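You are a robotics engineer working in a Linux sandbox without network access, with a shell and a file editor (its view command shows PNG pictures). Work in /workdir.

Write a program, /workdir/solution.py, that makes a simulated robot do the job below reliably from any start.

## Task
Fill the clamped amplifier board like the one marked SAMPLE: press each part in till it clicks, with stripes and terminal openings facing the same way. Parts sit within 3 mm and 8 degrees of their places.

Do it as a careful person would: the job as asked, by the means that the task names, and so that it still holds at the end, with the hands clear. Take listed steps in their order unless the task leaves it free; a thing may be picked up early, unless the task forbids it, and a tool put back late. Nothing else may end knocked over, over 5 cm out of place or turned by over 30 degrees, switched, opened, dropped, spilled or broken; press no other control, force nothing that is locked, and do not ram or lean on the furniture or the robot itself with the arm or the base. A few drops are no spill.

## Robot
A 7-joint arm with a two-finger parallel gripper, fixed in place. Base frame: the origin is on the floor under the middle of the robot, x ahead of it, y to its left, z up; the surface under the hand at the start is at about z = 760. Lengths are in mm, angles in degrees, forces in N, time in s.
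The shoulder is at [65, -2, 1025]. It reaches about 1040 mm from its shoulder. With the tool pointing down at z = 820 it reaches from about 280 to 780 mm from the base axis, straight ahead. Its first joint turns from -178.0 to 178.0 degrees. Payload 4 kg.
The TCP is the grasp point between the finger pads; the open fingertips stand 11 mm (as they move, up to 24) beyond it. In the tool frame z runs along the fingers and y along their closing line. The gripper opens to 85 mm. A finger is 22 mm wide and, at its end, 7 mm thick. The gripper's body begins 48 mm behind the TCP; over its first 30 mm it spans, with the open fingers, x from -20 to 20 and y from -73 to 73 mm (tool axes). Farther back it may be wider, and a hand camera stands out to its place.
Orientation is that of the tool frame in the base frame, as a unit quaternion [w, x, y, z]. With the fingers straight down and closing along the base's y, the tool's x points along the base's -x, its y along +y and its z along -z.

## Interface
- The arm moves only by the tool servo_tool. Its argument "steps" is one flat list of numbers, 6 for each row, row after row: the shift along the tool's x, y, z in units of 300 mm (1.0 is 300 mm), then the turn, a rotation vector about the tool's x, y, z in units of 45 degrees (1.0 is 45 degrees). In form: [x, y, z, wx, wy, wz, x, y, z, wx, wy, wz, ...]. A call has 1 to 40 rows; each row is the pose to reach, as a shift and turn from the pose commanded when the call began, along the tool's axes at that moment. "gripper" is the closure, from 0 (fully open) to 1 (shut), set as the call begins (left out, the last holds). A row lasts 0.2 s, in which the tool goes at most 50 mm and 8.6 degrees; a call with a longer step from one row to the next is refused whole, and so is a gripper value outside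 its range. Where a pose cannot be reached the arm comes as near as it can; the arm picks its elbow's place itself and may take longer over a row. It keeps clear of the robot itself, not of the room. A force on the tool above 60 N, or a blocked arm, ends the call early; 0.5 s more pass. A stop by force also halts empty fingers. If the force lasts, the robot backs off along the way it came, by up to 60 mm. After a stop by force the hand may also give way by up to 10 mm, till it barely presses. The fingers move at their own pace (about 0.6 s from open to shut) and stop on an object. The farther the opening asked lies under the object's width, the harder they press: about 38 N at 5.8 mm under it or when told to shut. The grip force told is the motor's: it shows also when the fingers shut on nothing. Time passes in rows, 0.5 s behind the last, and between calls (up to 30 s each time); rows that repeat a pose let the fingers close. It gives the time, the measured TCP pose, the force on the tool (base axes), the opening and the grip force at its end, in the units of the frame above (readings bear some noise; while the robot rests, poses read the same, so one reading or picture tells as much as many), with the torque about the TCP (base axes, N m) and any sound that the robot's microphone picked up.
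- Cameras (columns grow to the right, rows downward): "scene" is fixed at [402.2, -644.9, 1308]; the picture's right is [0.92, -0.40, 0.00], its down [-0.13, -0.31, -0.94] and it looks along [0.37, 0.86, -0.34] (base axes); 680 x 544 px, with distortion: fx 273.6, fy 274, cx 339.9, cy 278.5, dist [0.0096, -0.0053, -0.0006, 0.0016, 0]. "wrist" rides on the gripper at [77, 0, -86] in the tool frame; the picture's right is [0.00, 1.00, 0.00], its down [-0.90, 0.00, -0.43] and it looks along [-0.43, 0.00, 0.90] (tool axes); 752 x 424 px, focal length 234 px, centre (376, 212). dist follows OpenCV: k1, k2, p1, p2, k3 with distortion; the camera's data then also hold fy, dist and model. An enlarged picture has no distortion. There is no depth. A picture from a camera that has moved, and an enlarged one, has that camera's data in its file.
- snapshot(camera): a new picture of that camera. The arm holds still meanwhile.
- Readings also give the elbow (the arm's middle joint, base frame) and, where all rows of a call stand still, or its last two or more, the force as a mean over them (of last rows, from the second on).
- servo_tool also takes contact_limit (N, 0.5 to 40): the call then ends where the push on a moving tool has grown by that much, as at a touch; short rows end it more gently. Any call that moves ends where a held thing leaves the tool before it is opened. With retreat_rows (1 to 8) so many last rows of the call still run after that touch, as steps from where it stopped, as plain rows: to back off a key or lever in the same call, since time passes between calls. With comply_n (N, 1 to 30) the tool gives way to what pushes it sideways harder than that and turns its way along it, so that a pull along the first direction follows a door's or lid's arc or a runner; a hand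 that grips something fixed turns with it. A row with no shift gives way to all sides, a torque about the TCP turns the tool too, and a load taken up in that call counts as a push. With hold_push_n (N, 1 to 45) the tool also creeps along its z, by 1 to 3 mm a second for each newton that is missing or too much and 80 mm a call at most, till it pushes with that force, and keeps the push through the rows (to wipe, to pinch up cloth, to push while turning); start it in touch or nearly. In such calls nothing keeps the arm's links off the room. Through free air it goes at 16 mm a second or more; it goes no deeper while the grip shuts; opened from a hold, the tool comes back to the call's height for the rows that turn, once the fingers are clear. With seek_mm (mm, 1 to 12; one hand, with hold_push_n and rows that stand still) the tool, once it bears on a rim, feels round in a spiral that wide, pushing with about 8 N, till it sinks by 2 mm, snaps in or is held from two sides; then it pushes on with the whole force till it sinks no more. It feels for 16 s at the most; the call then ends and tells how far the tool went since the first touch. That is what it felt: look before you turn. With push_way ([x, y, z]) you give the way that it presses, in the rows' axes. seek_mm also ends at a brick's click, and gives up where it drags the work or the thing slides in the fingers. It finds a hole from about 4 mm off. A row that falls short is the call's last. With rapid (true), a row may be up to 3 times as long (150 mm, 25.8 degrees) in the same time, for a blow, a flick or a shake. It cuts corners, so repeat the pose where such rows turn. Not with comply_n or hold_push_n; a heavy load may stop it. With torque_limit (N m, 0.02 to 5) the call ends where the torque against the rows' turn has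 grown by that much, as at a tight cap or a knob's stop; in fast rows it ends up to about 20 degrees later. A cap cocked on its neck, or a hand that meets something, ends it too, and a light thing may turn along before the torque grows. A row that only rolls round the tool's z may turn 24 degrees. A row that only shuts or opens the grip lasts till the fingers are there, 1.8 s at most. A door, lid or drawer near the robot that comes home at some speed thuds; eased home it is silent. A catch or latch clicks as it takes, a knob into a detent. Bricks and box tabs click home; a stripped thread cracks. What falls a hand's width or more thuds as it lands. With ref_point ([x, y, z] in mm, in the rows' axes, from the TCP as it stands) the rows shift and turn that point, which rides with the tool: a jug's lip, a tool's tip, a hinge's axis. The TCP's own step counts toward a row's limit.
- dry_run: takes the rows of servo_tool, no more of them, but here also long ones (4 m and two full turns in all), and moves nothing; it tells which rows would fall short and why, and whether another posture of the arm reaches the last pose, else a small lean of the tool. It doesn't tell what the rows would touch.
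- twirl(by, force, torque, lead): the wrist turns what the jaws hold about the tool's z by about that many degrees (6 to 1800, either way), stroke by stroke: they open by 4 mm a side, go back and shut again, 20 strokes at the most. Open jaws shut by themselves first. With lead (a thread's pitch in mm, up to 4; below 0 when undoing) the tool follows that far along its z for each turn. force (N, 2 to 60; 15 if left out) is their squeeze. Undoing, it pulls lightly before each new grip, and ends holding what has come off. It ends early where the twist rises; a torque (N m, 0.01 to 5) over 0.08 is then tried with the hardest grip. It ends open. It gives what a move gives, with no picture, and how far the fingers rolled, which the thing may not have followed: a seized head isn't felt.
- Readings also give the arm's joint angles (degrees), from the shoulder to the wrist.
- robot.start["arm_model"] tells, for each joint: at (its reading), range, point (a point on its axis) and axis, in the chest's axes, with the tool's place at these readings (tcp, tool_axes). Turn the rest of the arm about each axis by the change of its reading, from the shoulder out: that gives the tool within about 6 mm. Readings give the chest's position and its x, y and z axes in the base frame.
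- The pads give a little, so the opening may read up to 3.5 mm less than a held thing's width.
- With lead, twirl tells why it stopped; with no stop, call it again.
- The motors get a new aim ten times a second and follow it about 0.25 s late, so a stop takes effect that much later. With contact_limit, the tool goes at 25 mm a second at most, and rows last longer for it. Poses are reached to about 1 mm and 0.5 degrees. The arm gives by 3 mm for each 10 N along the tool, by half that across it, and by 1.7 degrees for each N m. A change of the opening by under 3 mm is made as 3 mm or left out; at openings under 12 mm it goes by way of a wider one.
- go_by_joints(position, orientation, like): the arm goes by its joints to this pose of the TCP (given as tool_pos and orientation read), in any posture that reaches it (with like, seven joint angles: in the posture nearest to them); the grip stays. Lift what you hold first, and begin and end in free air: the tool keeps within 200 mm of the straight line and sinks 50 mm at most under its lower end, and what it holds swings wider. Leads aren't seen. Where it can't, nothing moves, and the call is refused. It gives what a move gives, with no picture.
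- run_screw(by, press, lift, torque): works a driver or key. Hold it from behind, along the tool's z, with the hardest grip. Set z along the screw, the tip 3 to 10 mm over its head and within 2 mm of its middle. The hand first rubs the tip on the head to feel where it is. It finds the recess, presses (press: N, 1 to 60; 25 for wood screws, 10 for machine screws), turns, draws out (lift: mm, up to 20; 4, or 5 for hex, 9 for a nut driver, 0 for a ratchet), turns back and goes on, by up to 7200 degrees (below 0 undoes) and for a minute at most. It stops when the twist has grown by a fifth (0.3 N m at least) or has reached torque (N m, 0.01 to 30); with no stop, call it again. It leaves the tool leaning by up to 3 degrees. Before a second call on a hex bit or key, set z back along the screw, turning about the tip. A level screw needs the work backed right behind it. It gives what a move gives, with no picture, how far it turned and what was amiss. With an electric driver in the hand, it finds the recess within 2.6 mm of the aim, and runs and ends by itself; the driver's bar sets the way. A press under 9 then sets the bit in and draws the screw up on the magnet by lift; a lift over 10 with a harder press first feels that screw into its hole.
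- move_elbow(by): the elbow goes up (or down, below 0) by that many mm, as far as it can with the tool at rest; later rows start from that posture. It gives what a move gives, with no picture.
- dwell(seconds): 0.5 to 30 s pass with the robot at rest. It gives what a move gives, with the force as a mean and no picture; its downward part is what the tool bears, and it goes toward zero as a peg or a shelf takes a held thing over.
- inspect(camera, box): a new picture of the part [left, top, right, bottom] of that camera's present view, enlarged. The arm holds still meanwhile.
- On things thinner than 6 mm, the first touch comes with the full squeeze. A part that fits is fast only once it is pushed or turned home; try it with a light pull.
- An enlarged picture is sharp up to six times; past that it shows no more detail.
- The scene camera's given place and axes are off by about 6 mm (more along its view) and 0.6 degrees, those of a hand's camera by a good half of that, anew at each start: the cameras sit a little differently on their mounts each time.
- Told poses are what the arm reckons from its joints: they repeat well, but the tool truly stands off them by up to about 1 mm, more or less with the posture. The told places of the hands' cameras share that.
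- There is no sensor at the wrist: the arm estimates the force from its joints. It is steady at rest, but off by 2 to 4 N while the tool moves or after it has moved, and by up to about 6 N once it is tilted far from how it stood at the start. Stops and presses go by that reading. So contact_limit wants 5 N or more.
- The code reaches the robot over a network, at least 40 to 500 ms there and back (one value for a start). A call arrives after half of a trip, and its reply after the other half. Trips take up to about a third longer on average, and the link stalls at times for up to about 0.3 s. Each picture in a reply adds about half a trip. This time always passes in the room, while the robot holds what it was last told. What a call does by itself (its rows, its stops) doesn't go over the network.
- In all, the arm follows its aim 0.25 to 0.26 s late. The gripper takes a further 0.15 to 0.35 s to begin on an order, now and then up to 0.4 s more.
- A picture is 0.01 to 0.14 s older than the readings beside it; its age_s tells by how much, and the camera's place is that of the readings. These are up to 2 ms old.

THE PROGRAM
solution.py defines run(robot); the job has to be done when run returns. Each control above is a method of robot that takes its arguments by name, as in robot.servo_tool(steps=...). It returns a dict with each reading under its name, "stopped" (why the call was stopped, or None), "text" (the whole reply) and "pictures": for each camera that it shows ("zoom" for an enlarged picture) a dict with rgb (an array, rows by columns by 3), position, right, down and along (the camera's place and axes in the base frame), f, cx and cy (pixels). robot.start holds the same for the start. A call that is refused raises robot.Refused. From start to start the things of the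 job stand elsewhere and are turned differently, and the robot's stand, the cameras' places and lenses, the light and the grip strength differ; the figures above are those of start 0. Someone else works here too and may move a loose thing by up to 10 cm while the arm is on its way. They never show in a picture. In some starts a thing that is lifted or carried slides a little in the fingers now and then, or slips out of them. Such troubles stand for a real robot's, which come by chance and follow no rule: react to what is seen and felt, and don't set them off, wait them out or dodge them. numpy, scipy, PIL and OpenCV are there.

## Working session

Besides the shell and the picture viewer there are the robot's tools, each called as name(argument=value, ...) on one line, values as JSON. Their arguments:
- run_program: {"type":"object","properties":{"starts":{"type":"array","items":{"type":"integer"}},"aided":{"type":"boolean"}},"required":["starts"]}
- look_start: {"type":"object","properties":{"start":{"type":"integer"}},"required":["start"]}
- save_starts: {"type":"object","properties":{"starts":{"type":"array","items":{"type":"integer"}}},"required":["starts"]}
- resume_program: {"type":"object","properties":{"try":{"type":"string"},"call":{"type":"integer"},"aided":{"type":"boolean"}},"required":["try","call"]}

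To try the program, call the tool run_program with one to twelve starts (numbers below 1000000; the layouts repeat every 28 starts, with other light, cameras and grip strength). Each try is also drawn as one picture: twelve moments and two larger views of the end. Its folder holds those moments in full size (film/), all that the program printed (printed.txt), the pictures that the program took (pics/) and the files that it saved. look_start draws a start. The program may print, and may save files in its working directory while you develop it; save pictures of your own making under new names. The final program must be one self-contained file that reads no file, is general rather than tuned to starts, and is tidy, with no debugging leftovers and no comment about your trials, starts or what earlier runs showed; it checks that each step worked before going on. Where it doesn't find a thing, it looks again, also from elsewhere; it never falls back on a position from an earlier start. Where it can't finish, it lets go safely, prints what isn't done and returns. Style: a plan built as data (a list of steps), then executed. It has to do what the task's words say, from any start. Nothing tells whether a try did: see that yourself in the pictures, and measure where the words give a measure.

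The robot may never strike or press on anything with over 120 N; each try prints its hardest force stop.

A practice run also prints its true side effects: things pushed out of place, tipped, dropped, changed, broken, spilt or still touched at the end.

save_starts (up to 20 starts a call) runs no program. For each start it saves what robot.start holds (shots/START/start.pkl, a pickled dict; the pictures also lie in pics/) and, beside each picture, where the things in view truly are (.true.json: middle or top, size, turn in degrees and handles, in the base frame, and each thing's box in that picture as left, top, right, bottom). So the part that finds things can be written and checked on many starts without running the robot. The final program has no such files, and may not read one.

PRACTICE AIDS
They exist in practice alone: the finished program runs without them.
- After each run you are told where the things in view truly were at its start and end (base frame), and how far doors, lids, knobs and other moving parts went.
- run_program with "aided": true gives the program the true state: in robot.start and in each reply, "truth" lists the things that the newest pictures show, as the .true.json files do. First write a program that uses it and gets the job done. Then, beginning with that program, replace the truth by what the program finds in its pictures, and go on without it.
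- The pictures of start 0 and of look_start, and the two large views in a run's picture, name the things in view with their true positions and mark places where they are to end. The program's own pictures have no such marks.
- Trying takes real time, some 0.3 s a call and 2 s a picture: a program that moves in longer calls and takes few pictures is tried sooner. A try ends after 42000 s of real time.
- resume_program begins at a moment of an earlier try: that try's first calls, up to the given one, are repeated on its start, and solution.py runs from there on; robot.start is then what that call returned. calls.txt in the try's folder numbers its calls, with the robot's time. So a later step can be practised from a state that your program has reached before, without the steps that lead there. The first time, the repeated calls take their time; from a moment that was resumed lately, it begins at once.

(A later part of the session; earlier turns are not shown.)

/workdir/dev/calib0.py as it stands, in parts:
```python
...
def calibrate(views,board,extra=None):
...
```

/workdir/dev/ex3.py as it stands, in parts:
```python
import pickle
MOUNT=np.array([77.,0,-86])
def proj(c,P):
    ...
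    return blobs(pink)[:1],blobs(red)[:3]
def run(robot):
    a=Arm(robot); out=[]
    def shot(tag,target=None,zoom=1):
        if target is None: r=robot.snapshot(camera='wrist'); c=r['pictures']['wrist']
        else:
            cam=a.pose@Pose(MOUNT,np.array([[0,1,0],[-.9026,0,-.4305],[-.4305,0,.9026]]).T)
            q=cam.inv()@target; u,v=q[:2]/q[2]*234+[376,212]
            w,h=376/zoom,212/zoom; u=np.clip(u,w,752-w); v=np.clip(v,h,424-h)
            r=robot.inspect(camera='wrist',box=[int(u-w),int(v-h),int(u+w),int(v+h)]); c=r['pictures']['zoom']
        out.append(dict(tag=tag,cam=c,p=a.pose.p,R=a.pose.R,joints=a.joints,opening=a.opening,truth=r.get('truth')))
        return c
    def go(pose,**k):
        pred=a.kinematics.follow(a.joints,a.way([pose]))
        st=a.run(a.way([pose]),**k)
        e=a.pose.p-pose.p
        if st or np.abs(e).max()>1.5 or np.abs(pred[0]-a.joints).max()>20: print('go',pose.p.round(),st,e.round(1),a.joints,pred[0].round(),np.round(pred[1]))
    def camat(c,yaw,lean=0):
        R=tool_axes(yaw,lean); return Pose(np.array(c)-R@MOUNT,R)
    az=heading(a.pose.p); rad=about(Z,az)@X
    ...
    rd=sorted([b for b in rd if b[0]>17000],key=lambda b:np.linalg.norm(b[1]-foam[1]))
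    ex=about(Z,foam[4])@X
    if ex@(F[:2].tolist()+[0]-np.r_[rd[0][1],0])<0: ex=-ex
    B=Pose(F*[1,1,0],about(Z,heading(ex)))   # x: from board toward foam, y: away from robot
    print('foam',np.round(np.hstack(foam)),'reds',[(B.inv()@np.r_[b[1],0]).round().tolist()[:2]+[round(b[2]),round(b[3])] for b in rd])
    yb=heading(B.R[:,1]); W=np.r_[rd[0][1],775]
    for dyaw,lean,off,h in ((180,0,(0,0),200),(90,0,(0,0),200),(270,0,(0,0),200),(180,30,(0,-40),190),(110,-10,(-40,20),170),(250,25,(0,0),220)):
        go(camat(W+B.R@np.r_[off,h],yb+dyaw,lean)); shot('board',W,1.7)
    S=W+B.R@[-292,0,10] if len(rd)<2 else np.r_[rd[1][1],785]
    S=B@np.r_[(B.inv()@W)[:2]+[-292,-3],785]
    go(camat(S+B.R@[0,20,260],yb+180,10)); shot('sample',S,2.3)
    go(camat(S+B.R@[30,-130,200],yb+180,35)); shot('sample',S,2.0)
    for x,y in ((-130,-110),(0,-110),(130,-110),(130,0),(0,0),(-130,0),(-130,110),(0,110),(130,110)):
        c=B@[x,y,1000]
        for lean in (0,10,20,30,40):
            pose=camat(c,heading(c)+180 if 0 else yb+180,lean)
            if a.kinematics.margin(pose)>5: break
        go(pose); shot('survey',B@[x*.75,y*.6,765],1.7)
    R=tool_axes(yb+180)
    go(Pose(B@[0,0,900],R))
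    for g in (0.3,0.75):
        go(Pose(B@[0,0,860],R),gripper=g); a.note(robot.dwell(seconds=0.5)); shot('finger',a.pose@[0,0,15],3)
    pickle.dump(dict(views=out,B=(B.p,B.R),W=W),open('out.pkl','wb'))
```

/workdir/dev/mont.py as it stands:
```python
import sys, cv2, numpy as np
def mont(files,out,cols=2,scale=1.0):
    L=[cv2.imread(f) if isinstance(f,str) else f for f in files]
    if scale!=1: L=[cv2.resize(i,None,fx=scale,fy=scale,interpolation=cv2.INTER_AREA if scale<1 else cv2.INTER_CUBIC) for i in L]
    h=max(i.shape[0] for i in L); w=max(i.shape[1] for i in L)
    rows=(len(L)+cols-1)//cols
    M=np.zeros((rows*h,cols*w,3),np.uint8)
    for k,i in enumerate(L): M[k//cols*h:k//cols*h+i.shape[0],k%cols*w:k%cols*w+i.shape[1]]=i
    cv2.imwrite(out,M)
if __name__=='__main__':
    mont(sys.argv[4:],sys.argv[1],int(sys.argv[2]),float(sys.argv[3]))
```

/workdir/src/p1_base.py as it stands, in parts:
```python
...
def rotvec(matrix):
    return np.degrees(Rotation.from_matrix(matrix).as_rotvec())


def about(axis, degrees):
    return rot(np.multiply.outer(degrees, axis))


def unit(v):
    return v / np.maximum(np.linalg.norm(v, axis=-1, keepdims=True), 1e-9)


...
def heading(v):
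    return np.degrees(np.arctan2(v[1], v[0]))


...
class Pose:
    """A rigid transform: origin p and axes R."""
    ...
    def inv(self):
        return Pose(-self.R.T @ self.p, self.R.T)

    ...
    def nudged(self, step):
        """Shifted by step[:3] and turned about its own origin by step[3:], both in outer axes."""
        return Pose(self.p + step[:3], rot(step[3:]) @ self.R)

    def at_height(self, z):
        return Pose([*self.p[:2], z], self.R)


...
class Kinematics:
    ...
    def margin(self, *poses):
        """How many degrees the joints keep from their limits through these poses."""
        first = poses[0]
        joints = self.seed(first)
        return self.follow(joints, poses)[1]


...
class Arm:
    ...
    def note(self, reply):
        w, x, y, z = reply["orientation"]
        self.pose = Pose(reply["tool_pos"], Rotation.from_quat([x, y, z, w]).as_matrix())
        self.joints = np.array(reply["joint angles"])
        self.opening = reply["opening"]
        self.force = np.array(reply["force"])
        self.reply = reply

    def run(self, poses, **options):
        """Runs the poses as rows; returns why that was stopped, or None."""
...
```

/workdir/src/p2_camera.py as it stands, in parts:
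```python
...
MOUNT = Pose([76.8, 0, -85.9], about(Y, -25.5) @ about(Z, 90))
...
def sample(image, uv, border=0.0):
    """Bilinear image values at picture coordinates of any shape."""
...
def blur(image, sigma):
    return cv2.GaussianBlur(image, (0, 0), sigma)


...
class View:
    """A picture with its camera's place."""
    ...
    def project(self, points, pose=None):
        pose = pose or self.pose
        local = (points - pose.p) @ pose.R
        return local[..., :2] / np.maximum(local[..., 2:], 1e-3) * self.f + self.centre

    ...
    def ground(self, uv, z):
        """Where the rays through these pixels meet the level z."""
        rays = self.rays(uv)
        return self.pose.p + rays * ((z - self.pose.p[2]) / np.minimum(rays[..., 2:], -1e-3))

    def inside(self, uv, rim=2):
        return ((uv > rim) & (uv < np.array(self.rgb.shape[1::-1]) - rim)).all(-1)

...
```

```bash
cd /workdir
python3 - <<'EOF'
s=open('/workdir/dev/ex3.py').read()
s=s.replace("MOUNT=np.array([77.,0,-86])","").replace("cam=a.pose@Pose(MOUNT,np.array([[0,1,0],[-.9026,0,-.4305],[-.4305,0,.9026]]).T)","cam=a.pose@MOUNT@FIX[0]").replace("R@MOUNT,R","R@MOUNT.p,R")
s=s.replace("def run(robot):","FIX=[Pose()]\ndef run(robot):")
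i=s.index("    S=W+B.R@"); j=s.index("    pickle.dump(")
s=s[:i]+"""    fix,b,_,_=calibrate([View(v['cam']) for v in out if v['tag']=='board'],Pose([*W[:2],782],B.R)); FIX[0]=fix
    def see(tag,T,yaw,el,dist,zoom):
        d=about(Z,yaw)@np.array([np.cos(np.radians(el)),0,-np.sin(np.radians(el))])
        for lean in (0,10,20,30,40,50):
            if lean<90-el-15: continue
            pose=camat(np.array(T)-d*dist,yaw+180,lean)
            if a.kinematics.margin(pose)>4: break
        go(a.aim.at_height(920)); go(pose.at_height(920)); go(pose); p0=a.pose.p; a.note(robot.dwell(seconds=.5)); shot(tag,np.array(T,float),zoom)
        if tag=='foam': print((a.pose.p-p0).round(1),(View(out[-1]['cam']).tool.p-a.pose.p).round(2))
    S=b@[-266,-27,15]
    for x,y in ((-62,45),(7,45),(70,45),(-68,-40),(-60,3),(30,3),(40,-40),(75,-40)):
        see('sample',S+b.R@[x,y,0],yb+25,48,200,6 )
    see('board',b@[72,-40,10],yb,45,200,5)
    see('board',b@[110,-70,-10],yb+30,45,220,4)
    see('board',b@[110,70,-10],yb-30,70,220,4)
    for x in (-60,60): see('foam',B@[x,0,775],yb,88,230,2)
    seen=set()
    for t in robot.start['truth']:
        if t['tilt']==90 and t['name'] not in seen or 'termi' in t['name']:
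            seen.add(t['name'])
            see(t['name'],t['centre'],yb,85,175,6); see(t['name'],t['centre'],yb+60,55,200,6)
"""+s[j:].replace("W=W)","W=W,fix=(fix.p,fix.R),board=(b.p,b.R))")
open('/workdir/dev/ex4.py','w').write(s)
EOF
cat src/p1_base.py src/p2_camera.py dev/calib0.py dev/ex4.py > solution.py
```

```text
(no output)
```

run_program(starts=[0], aided=true)

```text
start 0: the program ran to its end; ended at 285 s after 192 calls; force stops 0; side effects: none; picture: runs/009_start0/film.png
truly, at the start (base frame, mm): red plug fuse middle [477.0, 108.0, 763.0], turned 71.0 degrees; blue plug fuse middle [560.0, 38.0, 763.0], turned -37.0 degrees; yellow film capacitor middle [570.0, 2.0, 765.0], turned -20.0 degrees; yellow film capacitor middle [624.0, 283.0, 765.0], turned 42.0 degrees; grey terminal block middle [576.0, 326.0, 766.0], turned 21.0 degrees; grey terminal block middle [517.0, 58.0, 766.0], turned 167.0 degrees; orange relay middle [692.0, 70.0, 768.0], turned -157.0 degrees; orange relay middle [765.0, 136.0, 768.0], turned 28.0 degrees; copper choke middle [783.0, 66.0, 769.0], turned 125.0 degrees; copper choke middle [391.0, 221.0, 769.0], turned -158.0 degrees; slim green capacitor middle [452.0, 203.0, 766.0], turned 113.0 degrees; slim green capacitor middle [693.0, -37.0, 766.0], turned -77.0 degrees; slim purple capacitor middle [726.0, 180.0, 766.0], turned 111.0 degrees; slim purple capacitor middle [428.0, 195.0, 766.0], turned -45.0 degrees; heat sink middle [627.0, -25.0, 771.0], turned 90.0 degrees; large black capacitor middle [699.0, 247.0, 773.0], turned 52.0 degrees
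truly, at the end (base frame, mm): red plug fuse middle [477.0, 108.0, 763.0], turned 71.0 degrees; blue plug fuse middle [560.0, 38.0, 763.0], turned -37.0 degrees; yellow film capacitor middle [570.0, 2.0, 765.0], turned -20.0 degrees; grey terminal block middle [517.0, 58.0, 766.0], turned 167.0 degrees; orange relay middle [692.0, 70.0, 768.0], turned -157.0 degrees; orange relay middle [765.0, 136.0, 768.0], turned 28.0 degrees; copper choke middle [783.0, 66.0, 769.0], turned 125.0 degrees; copper choke middle [391.0, 221.0, 769.0], turned -158.0 degrees; slim green capacitor middle [452.0, 203.0, 766.0], turned 113.0 degrees; slim green capacitor middle [693.0, -37.0, 766.0], turned -77.0 degrees; slim purple capacitor middle [726.0, 180.0, 766.0], turned 111.0 degrees; slim purple capacitor middle [428.0, 195.0, 766.0], turned -45.0 degrees; heat sink middle [627.0, -25.0, 771.0], turned 90.0 degrees; large black capacitor middle [699.0, 247.0, 773.0], turned 52.0 degrees; large black capacitor middle [720.0, 12.0, 772.0], turned -62.0 degrees; ribbed silver knob middle [489.0, 126.0, 768.0], turned 133.0 degrees
  59.  -2.] 34.0
go [452.  -7. 920.] None [-1.4 -0.9  3.2] [-47.5  40.3 -74.2 106.5  42.9  67.2   3.3] [-47.  41. -74. 106.  43.  67.   3.] 36.0
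go [558. -94. 920.] None [-0.8 -1.4  2.9] [-51.8  68.3 -87.4  72.7  48.9  91.4  82.7] [-51.  69. -87.  72.  49.  92.  83.] 25.0
go [558. -94. 823.] None [-0.3 -1.5  2.6] [-52.6  75.7 -82.4  78.6  54.8  82.3  82.3] [-52.  76. -83.  78.  55.  83.  82.] 29.0
go [558. -94. 920.] None [-0.9 -1.2  3.6] [-51.8  68.  -87.   72.8  48.6  91.1  82.8] [-51.  68. -87.  72.  49.  91.  83.] 26.0
go [627.   5. 920.] None [-0.3 -1.4  2.7] [-26.7  55.9 -65.2  69.   49.5  83.3  12.6] [-27.  56. -65.  69.  49.  83.  13.] 27.0
go [627.   5. 856.] None [-0.6 -1.4  2.9] [-27.2  60.1 -63.1  74.1  53.1  76.3   9.7] [-27.  60. -63.  74.  53.  76.  10.] 38.0
go [627.   5. 920.] None [-0.6 -1.2  3.4] [-27.2  56.  -66.1  69.4  50.   83.1  12.5] [-27.  56. -66.  69.  50.  83.  13.] 34.0
go [717. -25. 920.] fell short [-18.    4.1   2.2] [-17.4  80.4 -79.8   2.   40.8 116.3  96.7] [-19.  81. -85.   3.  43. 116.  99.] -inf
go [717. -25. 818.] fell short [-15.4   3.9  82. ] [-17.7  82.6 -66.3   1.1  26.5 115.6 100.8] [-17.  84. -81.  -2.  41. 116. 104.] -inf
go [702. -21. 920.] None [-1.7 -0.1 -0.8] [-18.   80.8 -57.3   1.2  17.  116.6 100. ] [-17.  81. -67.  -1.  27. 118. 101.] -inf
go [808. -29. 920.] fell short [-64.5  19.3  -0.5] [ -8.1  74.5 -42.6   3.   26.7 107.9  64.7] [ -7.  76. -44.  -1.  28. 110.  68.] -inf
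go [808. -29. 819.] fell short [-63.8  19.   95.1] [ -8.1  75.7 -43.4   1.4  26.5 108.5  67.6] [ -8.  77. -45.  -1.  27. 109.  70.] -inf
go [493.  51. 823.] None [0.  1.9 0.2] [-39.7  53.7 -57.1 100.4  29.6  51.5  80. ] [-40.  54. -57. 100.  30.  52.  80.] 45.0
go [493.  51. 920.] None [0.2 1.6 0.2] [-43.2  46.3 -64.9  94.5  23.2  64.1  81.1] [-43.  46. -64.  94.  23.  64.  82.] 46.0
go [751.  85. 920.] fell short [-22.9   8.3  -0.7] [ -7.8  79.3 -52.    2.4  13.9 109.7  86.5] [ -8.  80. -55.  -0.  15. 111.  90.] -inf
go [751.  85. 816.] fell short [-20.6   7.   87.3] [ -8.   81.4 -52.5   1.   13.2 109.6  90.2] [ -8.  83. -54.  -1.  14. 110.  92.] -inf
go [731.  92. 920.] None [-1.6  0.3 -1.9] [ -8.   80.2 -52.6   1.1  13.  110.3  89.2] [ -7.  81. -53.  -1.  14. 112.  90.] -inf
go [562. -90. 920.] None [-0.   0.1 -1.7] [-32.5  39.4 -38.4  83.2  25.1  66.3  35.4] [-33.  39. -39.  83.  26.  66.  35.] 51.0
go [ 668. -177.  828.] None [-0.7 -0.2 -1.8] [-35.3  73.8 -51.8  35.   31.   91.7 114.2] [-35.  73. -50.  35.  30.  92. 115.] 17.0
```

```bash
cd /workdir; head -30 runs/009_start0/printed.txt | cut -c1-150 | grep -v "^go" ; python3 - <<'EOF'
import sys,pickle; sys.path.insert(0,'dev'); from mont import mont
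d=pickle.load(open(f'runs/009_start0/out.pkl','rb'))
print([v['tag'] for v in d['views']])
V=d['views'][7:]
mont([v['cam']['rgb'][...,::-1] for v in V[:11]],'/tmp/m.png',3,0.85)
mont([v['cam']['rgb'][22:402,186:566,::-1] for v in V[13:]],'/tmp/m2.png',6,0.85)
EOF
```

```text
foam [33288.   604.   181.   247.   181.   135.] reds [[-264.0, 3.0, 215, 141], [-561.0, -36.0, 215, 160]]
[ 0.   0.  -0.1] [0.59 0.12 0.45]
[0.  0.1 0. ] [ 0.16 -0.18  0.07]
['over', 'board', 'board', 'board', 'board', 'board', 'board', 'sample', 'sample', 'sample', 'sample', 'sample', 'sample', 'sample', 'sample', 'board', 'board', 'board', 'foam', 'foam', 'red plug fuse', 'red plug fuse', 'blue plug fuse', 'blue plug fuse', 'yellow film capacitor', 'yellow film capacitor', 'grey terminal block', 'grey terminal block', 'grey terminal block', 'grey terminal block', 'orange relay', 'orange relay', 'copper choke', 'copper choke', 'slim green capacitor', 'slim green capacitor', 'slim purple capacitor', 'slim purple capacitor', 'heat sink', 'heat sink', 'large black capacitor', 'large black capacitor']
```

View /tmp/m.png

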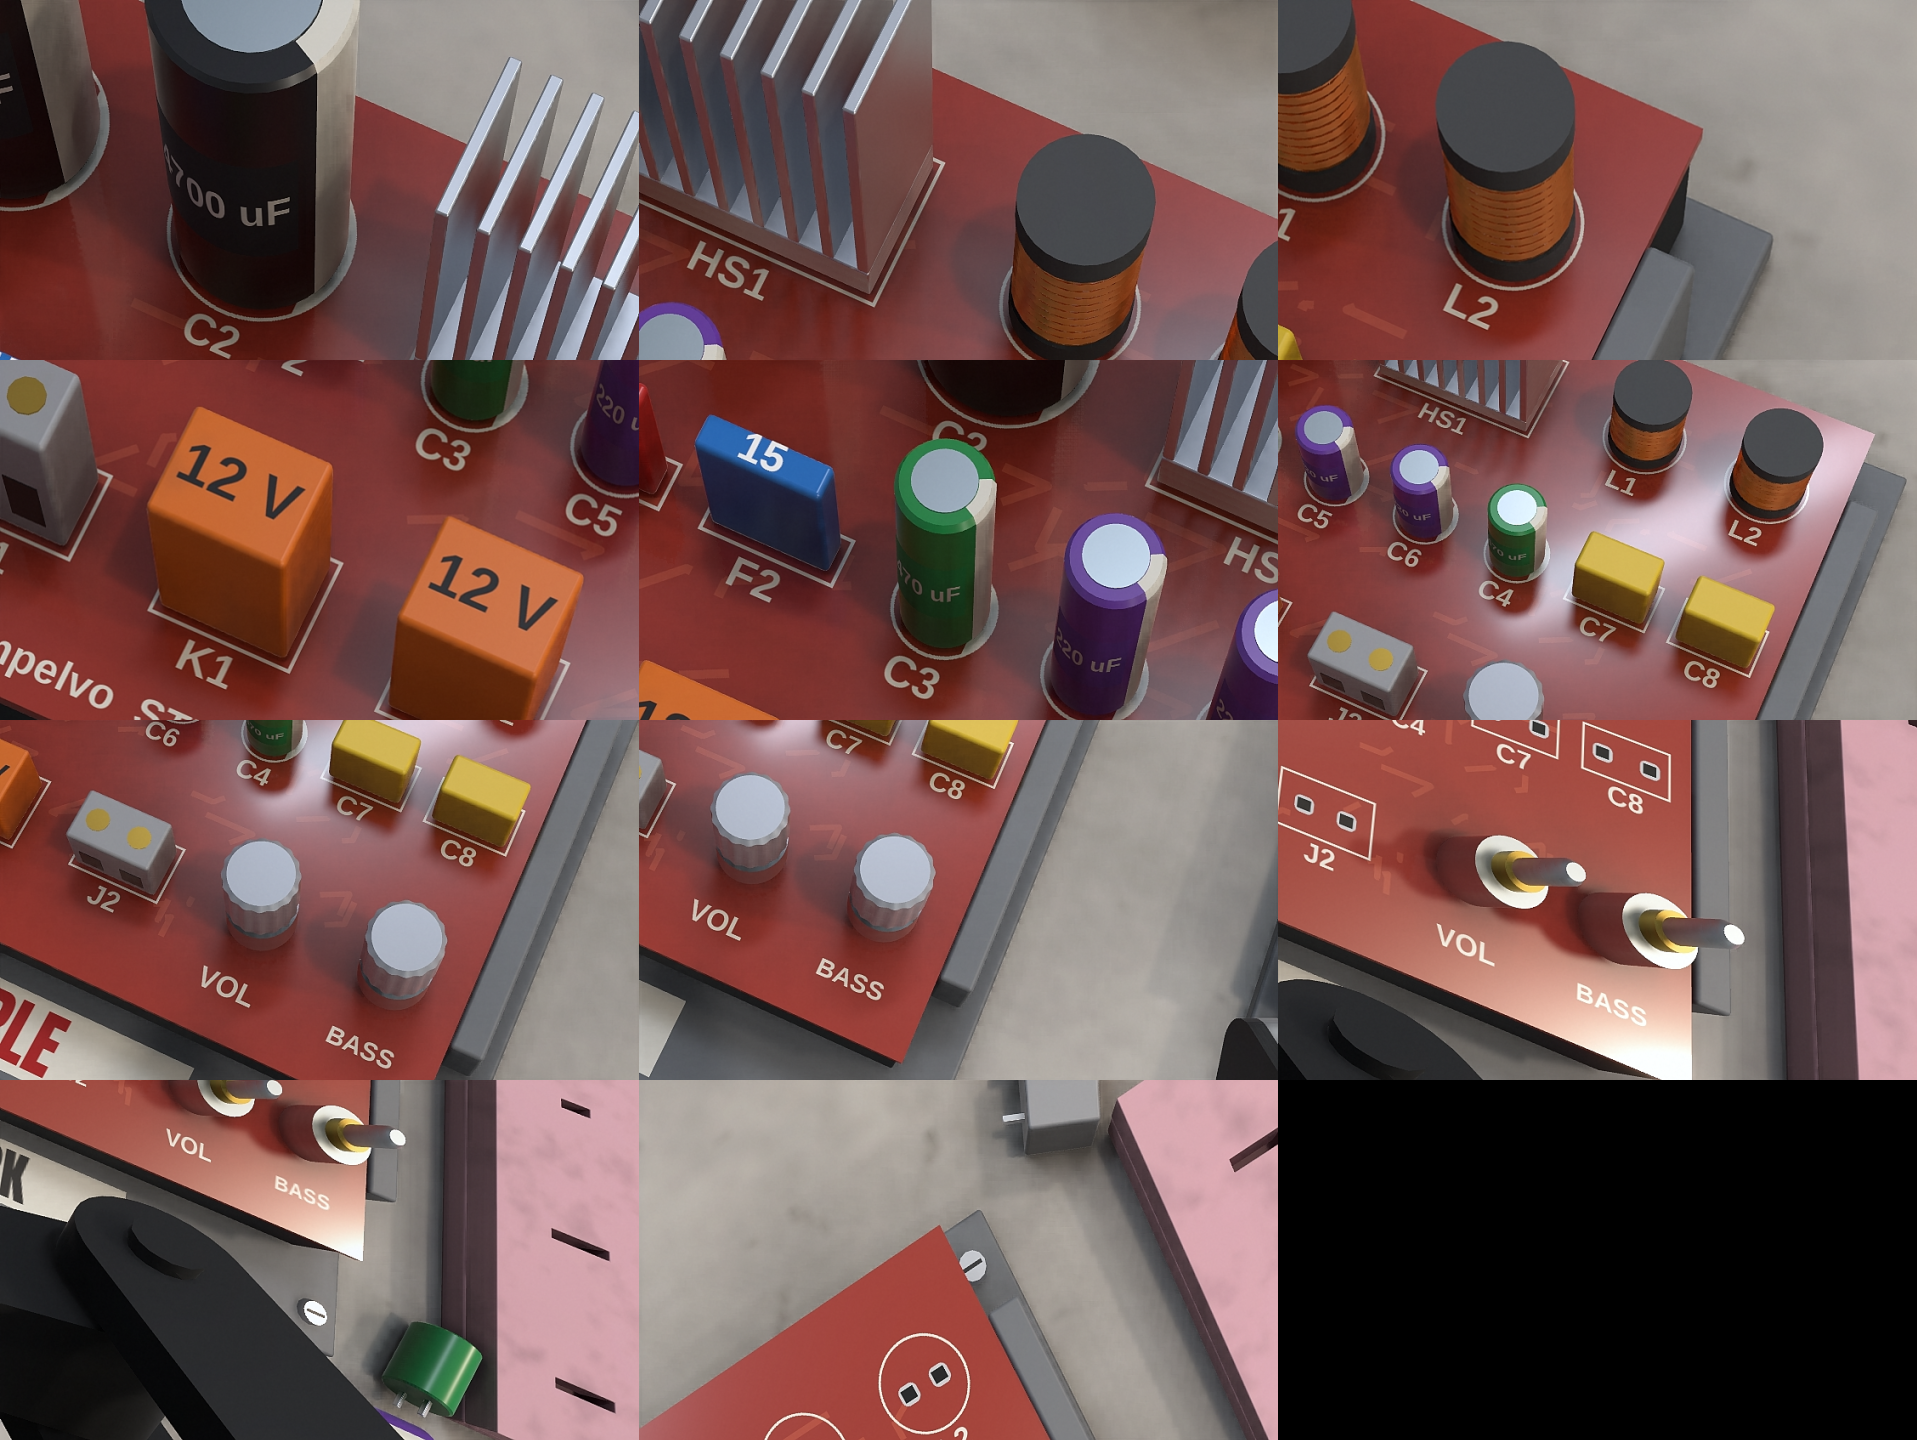

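View /tmp/m2.png

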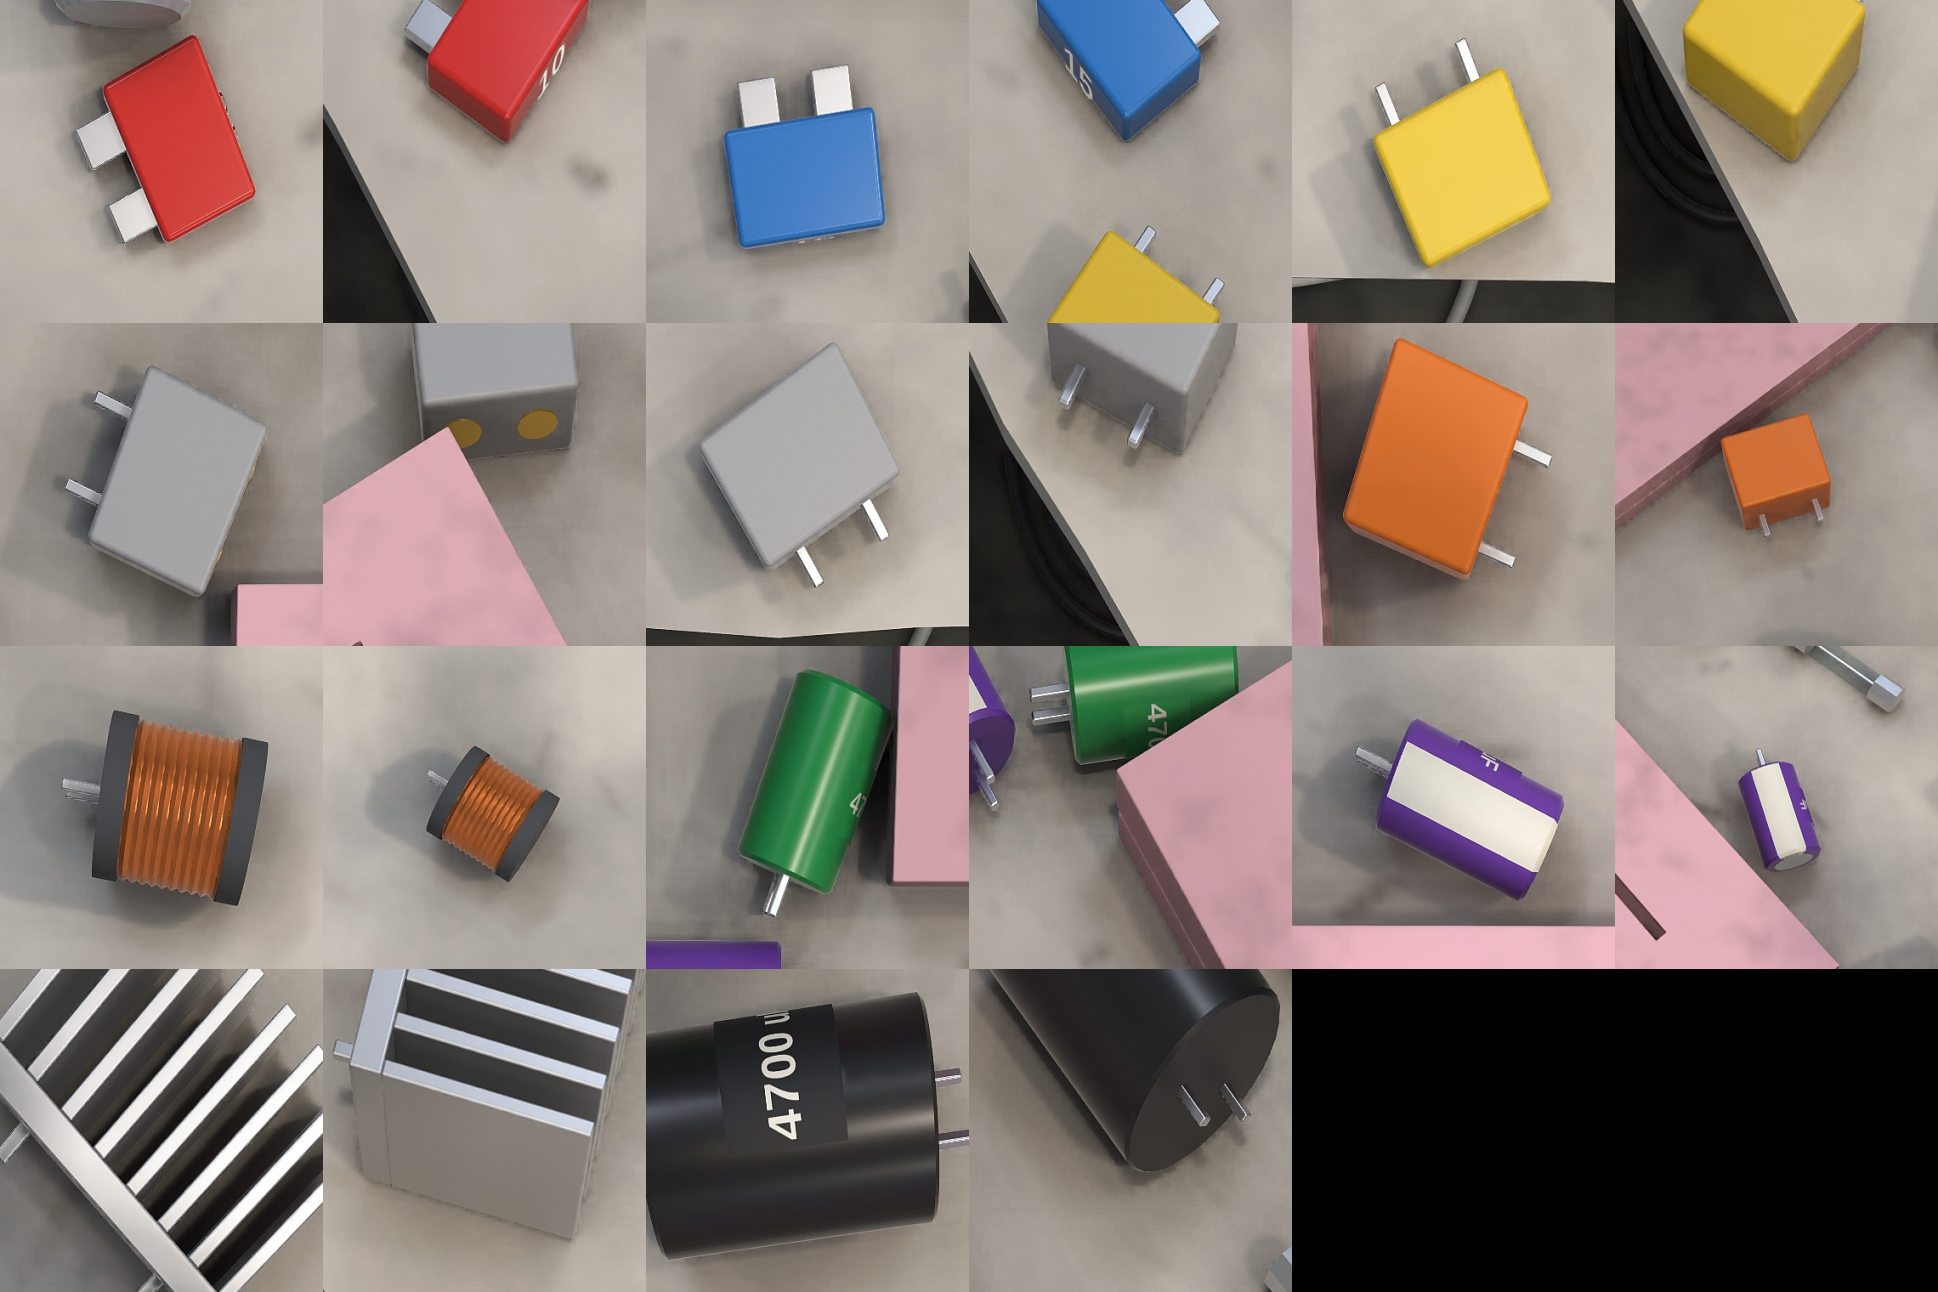

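```bash
cd /workdir
cat > src/p3_shapes.py <<'EOF'


# ---------------------------------------------------------------- shapes of the parts

PAINTS = ["red", "blue", "yellow", "orange", "green", "purple", "dark", "grey", "white", "metal", "any"]
HUES = {"red": (358, 12), "blue": (212, 20), "yellow": (47, 11), "orange": (23, 11), "green": (135, 30),
        "purple": (270, 22)}
PIN = 6.0
PIN_WIDTH = 1.4
SHARP, OUTLINE = 0, 1


class Box:
    """A solid block between two corners, given in a frame."""

    def __init__(self, frame, low, high, name=""):
        low, high = np.array(low, float), np.array(high, float)
        self.pose, self.half, self.name = frame @ Pose((low + high) / 2), np.abs(high - low) / 2, name

    def corners(self):
        return self.pose @ (self.half * (np.indices((2, 2, 2)).reshape(3, -1).T * 2 - 1))

    def distance(self, points):
        """Distance of the points from the block, negative inside it."""
        gap = np.abs(self.pose.inv() @ points) - self.half
        return np.linalg.norm(np.maximum(gap, 0), axis=-1) + np.minimum(gap.max(-1), 0)

    def top(self):
        return self.pose.p[2] + self.half[2]


def rectangle(width, depth, x=0.0):
    return np.array([[-1, -1], [1, -1], [1, 1], [-1, 1]]) * [width / 2, depth / 2] + [x, 0]


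def circle(radius, sides=24, x=0.0):
    turn = np.arange(sides) * 2 * np.pi / sides
    return radius * np.c_[np.cos(turn), np.sin(turn)] + [x, 0]


def spread(length, pitch):
    """Evenly spread fractions of a length, about a pitch apart."""
    count = max(1, int(round(length / pitch)))
    return (np.arange(count) + 0.5) / count


class Shape:
    """Sample points on a thing's painted faces and on its edges.

    A sample shows when the cosine between its normal and the way to the camera exceeds its limit.
    """

    def __init__(self, pitch):
        self.pitch, self.skin, self.edges = pitch, [], []

    def dot(self, point, normal, area, paint, limit=0.0):
        self.skin.append([*point, *normal, area, PAINTS.index(paint), limit])

    def line(self, a, b, normal, other, kind=SHARP, weight=1.0, gate=Z, limit=-2.0):
        a, b = np.array(a, float), np.array(b, float)
        length = np.linalg.norm(b - a)
        steps = spread(length, self.pitch)
        for t in steps:
            self.edges.append([*(a + t * (b - a)), *unit(b - a), *normal, *other, kind,
                               weight * length / len(steps), *gate, limit])

    def outline(self, corners, normal, weight=1.0):
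        """The border of a mark on a face."""
        for a, b in zip(corners, np.roll(corners, -1, 0)):
            self.line(a, b, normal, normal, weight=weight)

    def prism(self, base, low, high, paint, bevel=0.2, faces=True, **visibility):
        """An upright prism; paint is a name or a function of the point and the normal."""
        painter = paint if callable(paint) else lambda point, normal: paint
        corners = np.c_[base, np.zeros(len(base))]
        ends = np.roll(corners, -1, 0)
        normals = unit(np.cross(ends - corners, Z))
        round_one = len(base) > 4
        for a, b, normal, before in zip(corners, ends, normals, np.roll(normals, 1, 0)):
            for z, up in ((low, -Z), (high, Z)):
                inset = z * Z - bevel * (normal + up)
                self.line(a + inset, b + inset, normal, up, **visibility)
            inset = 0 if round_one else -bevel * (normal + before)
            self.line(a + inset + low * Z, a + inset + high * Z, normal, before,
                      OUTLINE if round_one else SHARP, **visibility)
            width = np.linalg.norm(b - a)
            across, along = spread(width, self.pitch), spread(high - low, self.pitch)
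            for s in across if faces else ():
                for t in along:
                    point = a + s * (b - a) + (low + t * (high - low)) * Z
                    self.dot(point, normal, width * (high - low) / len(across) / len(along), painter(point, normal))
        if faces:
            first, size = base.min(0), np.ptp(base, axis=0)
            grid = [first + size * (s, t) for s in spread(size[0], self.pitch) for t in spread(size[1], self.pitch)]
            grid = [p for p in grid if ((p - base) * normals[:, :2]).sum(1).max() < 0]
            area = cv2.contourArea(base.astype(np.float32)) / len(grid)
            for p in grid:
                for z, up in ((low, -Z), (high, Z)):
                    self.dot([*p, z], up, area, painter(np.array([*p, z]), up))

    def pin(self, x, width, shade):
        """A pin under a body that reaches about `shade` mm beyond it."""
        for top in np.arange(0, PIN, 2.0):
            limit = -np.sin(np.arctan((top + 0.3) / shade))
            for corner in rectangle(width, PIN_WIDTH):
                normal, other = X * np.sign(corner[0]), Y * np.sign(corner[1])
                at = np.array([corner[0] + x, corner[1], -top])
                self.line(at, at - 2 * Z, normal, other, OUTLINE, 1.5, -Z, limit)
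        tip = np.c_[rectangle(width, PIN_WIDTH, x), np.full(4, -PIN)]
        for a, b in zip(tip, np.roll(tip, -1, 0)):
            self.line(a, b, unit(np.cross(b - a, Z)), -Z, OUTLINE, 1.5, -Z, -np.sin(np.arctan(PIN / shade)))

    def finish(self):
        self.skin = np.array(self.skin, np.float32).reshape(-1, 9)
        self.edges = np.array(self.edges, np.float32)
        return self


class Kind:
    """A kind of part. Its frame: origin under the body's middle, z up, x along its row of pins."""

    def __init__(self, name, style, size, paint, spacing=0.0, pin_width=PIN_WIDTH):
        self.name, self.style, self.paint, self.spacing, self.pin_width = name, style, paint, spacing, pin_width
        self.size = np.array(size, float)
        self.width, self.depth, self.height = size
        self.round = style in ("can", "choke", "knob")
        self.keyed = style in ("can", "terminal")
        self.pin = PIN if spacing else 0.0
        self.middle = Z * self.height / 2
        self.rough, self.fine = self.build(max(2.5, self.width / 7)), self.build(1.0)
        self.base = circle(self.width / 2, 16) if self.round else rectangle(self.width, self.depth)
        self.body = np.array([[*p, z] for p in self.base for z in (0, self.height)])
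        self.tips = np.array([[x, 0, -self.pin] for x in (-spacing / 2, spacing / 2)])
        self.hull = np.vstack([self.body, self.tips])
        edges = self.build(2.0).edges[:, :3]
        self.cloud = np.vstack([self.hull, self.rough.skin[:, :3], edges[edges[:, 2] < 0]])

    def build(self, pitch):
        shape = Shape(pitch)
        getattr(self, "build_" + self.style)(shape)
        for x in (-self.spacing / 2, self.spacing / 2) if self.spacing else ():
            shape.pin(x, self.pin_width, (self.width + self.depth) / 4)
        return shape.finish()

    def rim(self, shape, radius, x=0.0):
        return circle(radius, 48 if shape.pitch < 2 else 18, x)

    def build_block(self, shape):
        shape.prism(rectangle(self.width, self.depth), 0, self.height, self.paint)

    def build_terminal(self, shape):
        """A block with two brass screws on top and two openings toward -y."""
        def paint(point, normal):
            near = abs(abs(point[0]) - 5) < 2.4
            if near and normal[2] > 0.5 and abs(point[1]) < 2.4:
                return "yellow"
            return "dark" if near and normal[1] < -0.5 and 2 < point[2] < 8 else "grey"
        shape.prism(rectangle(self.width, self.depth), 0, self.height, paint)
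        for x in (-5, 5):
            shape.outline(np.c_[circle(2.4, 8, x), np.full(8, self.height)], Z)
            opening = rectangle(5, 6, x)
            shape.outline(np.c_[opening[:, 0], np.full(4, -self.depth / 2), opening[:, 1] + 5], -Y)

    def build_can(self, shape):
        """A sleeved cylinder with a bare top and a white stripe toward +x."""
        radius, stripe = self.width / 2, 28.0

        def paint(point, normal):
            if normal[2] > 0.5 and np.hypot(*point[:2]) < 0.7 * radius:
                return "metal"
            return "white" if normal[2] > -0.5 and abs(heading(point)) < stripe else self.paint
        shape.prism(self.rim(shape, radius), 0, self.height, paint, bevel=0.25)
        lid = self.rim(shape, 0.7 * radius)
        shape.outline(np.c_[lid, np.full(len(lid), self.height)], Z)
        for out in about(Z, np.array([-stripe, stripe])) @ X:
            shape.line(out * radius + Z, out * radius + Z * (self.height - 1), out, out, weight=1.5)

    def build_choke(self, shape):
        """Copper windings between two dark flanges."""
        flange, rim = 2.5, self.rim(shape, self.width / 2)
        shape.prism(rim, 0, self.height, lambda p, n: "orange" if flange < p[2] < self.height - flange else "dark",
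                    bevel=0)
        for a, b in zip(rim, np.roll(rim, -1, 0)):
            out = unit(np.r_[a + b, 0])
            for z in (flange, self.height - flange):
                shape.line([*a, z], [*b, z], out, out)

    def build_knob(self, shape):
        """A ribbed cylinder with a bore underneath."""
        shape.prism(self.rim(shape, self.width / 2), 0, self.height, "metal")
        shape.outline(np.c_[circle(BORE, 12), np.zeros(12)], -Z, weight=2.0)

    def build_fins(self, shape):
        """A base plate with eight fins across it."""
        plate, fin = 4.0, 1.6
        solid = Shape(shape.pitch)
        solid.prism(rectangle(self.width, self.depth), 0, self.height,
                    lambda p, n: "metal" if p[2] < plate or abs(n[0]) > 0.5 else "any")
        shape.skin = solid.skin
        shape.prism(rectangle(self.width, self.depth), 0, plate, "metal", faces=False)
        shape.edges = [e for e in shape.edges if e[2] < plate - 0.5]
        for x in np.linspace(-1, 1, 8) * (self.width - fin) / 2:
            for side in (-1, 1):
                at = np.array([x + side * fin / 2, self.depth / 2, self.height])
                outer = abs(at[0]) > self.width / 2 - 0.1
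                weight, flank = (1.0, side * X) if outer else (0.3, None)
                shape.line(at * [1, -1, 1], at, Z, Z if flank is None else flank, weight=weight)
                for way in (-1, 1):
                    top = at * [1, way, 1]
                    shape.line([*top[:2], plate], top, way * Y, way * Y if flank is None else flank, weight=weight)

    def box(self, pose, name=""):
        return Box(pose, [-self.width / 2, -self.depth / 2, 0], [self.width / 2, self.depth / 2, self.height], name)

    def rests(self):
        """The ways it can lie or stand, before turning about the vertical."""
        rolls = {"can": range(0, 360, 45), "choke": (0, 45, 90, 135), "knob": (0,), "terminal": (0, 90, 180)}
        lying = [about(X, 90) @ about(Z, roll) for roll in rolls.get(self.style, (0, 90))]
        return np.array(lying + [np.eye(3), about(X, 180)])


BORE = 3.0
RED_FUSE = Kind("red fuse", "block", (19, 5, 12), "red", 9.2, 5.2)
BLUE_FUSE = Kind("blue fuse", "block", (19, 5, 12), "blue", 9.2, 5.2)
FILM = Kind("film capacitor", "block", (18, 10, 15), "yellow", 11)
RELAY = Kind("relay", "block", (20, 16, 16), "orange", 12)
TERMINAL = Kind("terminal block", "terminal", (20, 12, 15), "grey", 10)
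GREEN_CAN = Kind("green capacitor", "can", (13, 13, 20), "green", 5.2)
PURPLE_CAN = Kind("purple capacitor", "can", (13, 13, 20), "purple", 5.2)
BIG_CAN = Kind("large capacitor", "can", (25, 25, 35), "dark", 10)
CHOKE = Kind("choke", "choke", (18, 18, 18), "orange", 8)
HEAT_SINK = Kind("heat sink", "fins", (40, 22, 29), "metal", 24)
KNOB = Kind("knob", "knob", (16, 16, 15), "metal")
KINDS = [RED_FUSE, BLUE_FUSE, FILM, RELAY, GREEN_CAN, PURPLE_CAN, CHOKE, BIG_CAN, HEAT_SINK, TERMINAL, KNOB]
EOF
cat > src/p4_fit.py <<'EOF'


# ---------------------------------------------------------------- fitting shapes to pictures


def edge_sight(edges, way):
    """Which edge samples show, and which of them lie on the outline; way points to the camera."""
    first, second = (way * edges[:, 6:9]).sum(-1), (way * edges[:, 9:12]).sum(-1)
    outline = first * second < 0
    shown = np.where(edges[:, 12] == OUTLINE, outline, np.maximum(first, second) > 0.12 * ~outline)
    return shown & ((way * edges[:, 14:17]).sum(-1) > edges[:, 17]), outline


def edge_offsets(view, edges, pose, reach):
    """Finds the picture's edges near a shape's own: points, picture normals, offsets in mm and weights."""
    way = unit(pose.inv() @ view.pose.p - edges[:, :3])
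    shown, outline = edge_sight(edges, way)
    points = pose @ edges[:, :3]
    uv = view.project(points)
    along = view.project(points + edges[:, 3:6] @ pose.R.T) - uv
    scale = view.scale(pose.p)
    shown &= view.inside(uv, reach * scale + 3) & ~view.hidden(points) & (np.hypot(*along.T) > 0.25 * scale)
    points, uv, along = points[shown], uv[shown], unit(along[shown])
    normal = along[:, ::-1] * [1, -1]
    step = max(0.5, reach * scale / 10)
    offsets = np.arange(-12, 13) * step
    spots = uv[:, None] + offsets[:, None] * normal[:, None]
    profile = sum(sample(view.tone, spots + side * along[:, None]) for side in (-0.3 * scale, 0, 0.3 * scale)) / 3
    gap = max(1, int(round(1.0 / step)))
    slope = np.zeros(profile.shape[:2])
    slope[:, gap:-gap] = np.linalg.norm(profile[:, 2 * gap:] - profile[:, :-2 * gap], axis=-1)
    peak = (slope > np.roll(slope, 1, 1)) & (slope >= np.roll(slope, -1, 1))
    peak[:, :gap + 1] = peak[:, -gap - 1:] = False
    worth = peak * slope / (slope + 0.15) * np.exp(-(offsets / scale / reach) ** 2)
    best = worth.argmax(1).clip(1, len(offsets) - 2)
    before, here, after = (slope[np.arange(len(best)), best + k] for k in (-1, 0, 1))
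    found = offsets[best] + step * (0.5 * (before - after) / np.minimum(before - 2 * here + after, -1e-6)).clip(-1, 1)
    weight = edges[shown, 13] * np.where(outline[shown], 1.0, 0.6)
    return points, normal, found / scale, weight, (worth.max(1) > 0) * here ** 2 / (here ** 2 + 0.07 ** 2)


def refine(shape, pose, views, reaches=(2.0, 1.5, 1.0, 0.7, 0.5, 0.5), slack=(3, 3, 3, 15, 15, 15), pivot=Z * 0):
    """Pulls a shape onto the edges in the pictures; slack is how far each of its six freedoms is in doubt.

    Returns the pose and the share of its edges that were found.
    """
    start, stiffness, share = pose, 1 / np.array(slack, float), 0.0
    for reach in reaches:
        centre = pose @ pivot
        rows = [np.diag(stiffness)]
        sides = [stiffness * np.r_[start @ pivot - centre, rotvec(start.R @ pose.R.T)]]
        found = total = 1e-6
        for view in views:
            points, normal, offset, weight, strength = edge_offsets(view, shape.edges, pose, reach)
            base = view.project(points)
            slopes = np.stack([((view.project(points + 0.1 * axis) - base) * normal).sum(1) for axis in np.eye(3)], 1)
            slopes /= 0.1 * view.scale(pose.p)
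            trust = strength / (1 + (offset / (0.4 * reach)) ** 2)
            root = np.sqrt(weight * trust / 4) / (0.4 * reach)
            rows.append(root[:, None] * np.hstack([slopes, np.radians(np.cross(points - centre, slopes))]))
            sides.append(root * offset)
            found += (weight * strength * np.exp(-(offset / 0.6) ** 2)).sum()
            total += weight.sum()
        step = np.linalg.lstsq(np.vstack(rows), np.concatenate(sides), rcond=None)[0]
        pose, share = Pose(centre, pose.R).nudged(step) @ Pose(-pivot), found / total * (total > 1)
    return pose, share
EOF
cat > dev/dv.py <<'EOF'
import sys,pickle,time,json,glob
sys.path.insert(0,'/workdir/dev')
from mont import mont
def overlay(view,shape,pose,img=None,col=(0,255,0),k=1):
    if img is None: img=cv2.resize(view.raw[...,::-1],None,fx=k,fy=k,interpolation=cv2.INTER_CUBIC)
    e=shape.edges; way=unit(pose.inv()@view.pose.p-e[:,:3]); sh,_=edge_sight(e,way)
    P=pose@e[sh,:3]; P=P[~view.hidden(P)]
    for u,v in view.project(P)*k:
        if 0<=u<img.shape[1] and 0<=v<img.shape[0]: img[int(v),int(u)]=col; img[int(v),max(0,int(u)-1)]=col
    return img
def crop(view,img,p,half_mm,size=260):
    k=img.shape[1]/752
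    u,v=view.project(np.array(p))*k; h=half_mm*view.scale(p)*k
    M=np.array([[size/2/h,0,size/2-u*size/2/h],[0,size/2/h,size/2-v*size/2/h]])
    return cv2.warpAffine(img,M,(size,size),flags=cv2.INTER_LINEAR)
np.set_printoptions(suppress=True,linewidth=200,precision=2)
EOF
cat > dev/t3.py <<'EOF'
for f in ('src/p1_base.py','src/p2_camera.py','src/p3_shapes.py','src/p4_fit.py','dev/dv.py'): exec(open(f).read())
d=pickle.load(open(f'runs/009_start0/out.pkl','rb')); fix=Pose(*d['fix']); b=Pose(*d['board'])
View.hidden=lambda s,p: np.zeros(len(p),bool)
def mk(v):
    w=View(v['cam'],fix); w.tone=blur(np.log(w.rgb+12),0.7); return w
V=[mk(v) for v in d['views'][7:15]]
# sample pose by hand: K1 relay top centre in view 3
v=V[3]; 
S=b@Pose([-266,-27,0])
P=v.ground(np.array([240/.85,(478-360)/.85]),b.p[2]+16); print(b.inv()@P)
P2=V[6].ground(np.array([120/.85,(828-720)/.85]),b.p[2]+15); print(b.inv()@P2)
S=Pose(P-16*Z,about(Z,heading(P2-P)))@Pose([50,40,0])
print(S.p,heading(S.R[:,0]))
L=[(BIG_CAN,-42,45),(HEAT_SINK,7,45),(CHOKE,54,45),(CHOKE,86,45),(BLUE_FUSE,-60,3),(GREEN_CAN,-33,3),(PURPLE_CAN,-9,3),(FILM,64,3),(FILM,90,3),(RELAY,-50,-40),(TERMINAL,22,-40),(TERMINAL,-86,-40)]
for it in range(3):
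  al=Shape(1); al.edges=np.vstack([np.c_[k.fine.edges[:,:3]+[x,y,0],k.fine.edges[:,3:]][k.fine.edges[:,2]>=0] for k,x,y in L])
  S,sh=refine(al,S,V,slack=(3,3,3,.01,.01,5)); print(S.p,heading(S.R[:,0]),sh)
pickle.dump((S.p,S.R),open('/tmp/S.pkl','wb'))
ims=[]
for v in V[:7]:
    im=overlay(v,al,S)
    for x in (56,88): overlay(v,KNOB.fine,S@Pose([x,-40,14]),im)
    ims.append(im)
mont([ims[i] for i in (0,1,3,4,2,6)],'/tmp/m.png',2,1)
EOF
python3 dev/t3.py
```

```text
[-344.2   -68.13   16.  ]
[-271.77  -69.26   15.  ]
[186.95 553.29 781.88] -45.79235896251286
[186.47 552.63 782.24] -45.06199002459001 0.8090211650805468
[186.46 552.57 782.28] -45.024528699640825 0.8117868931685921
[186.46 552.57 782.29] -45.02486842884359 0.812223535170772
```

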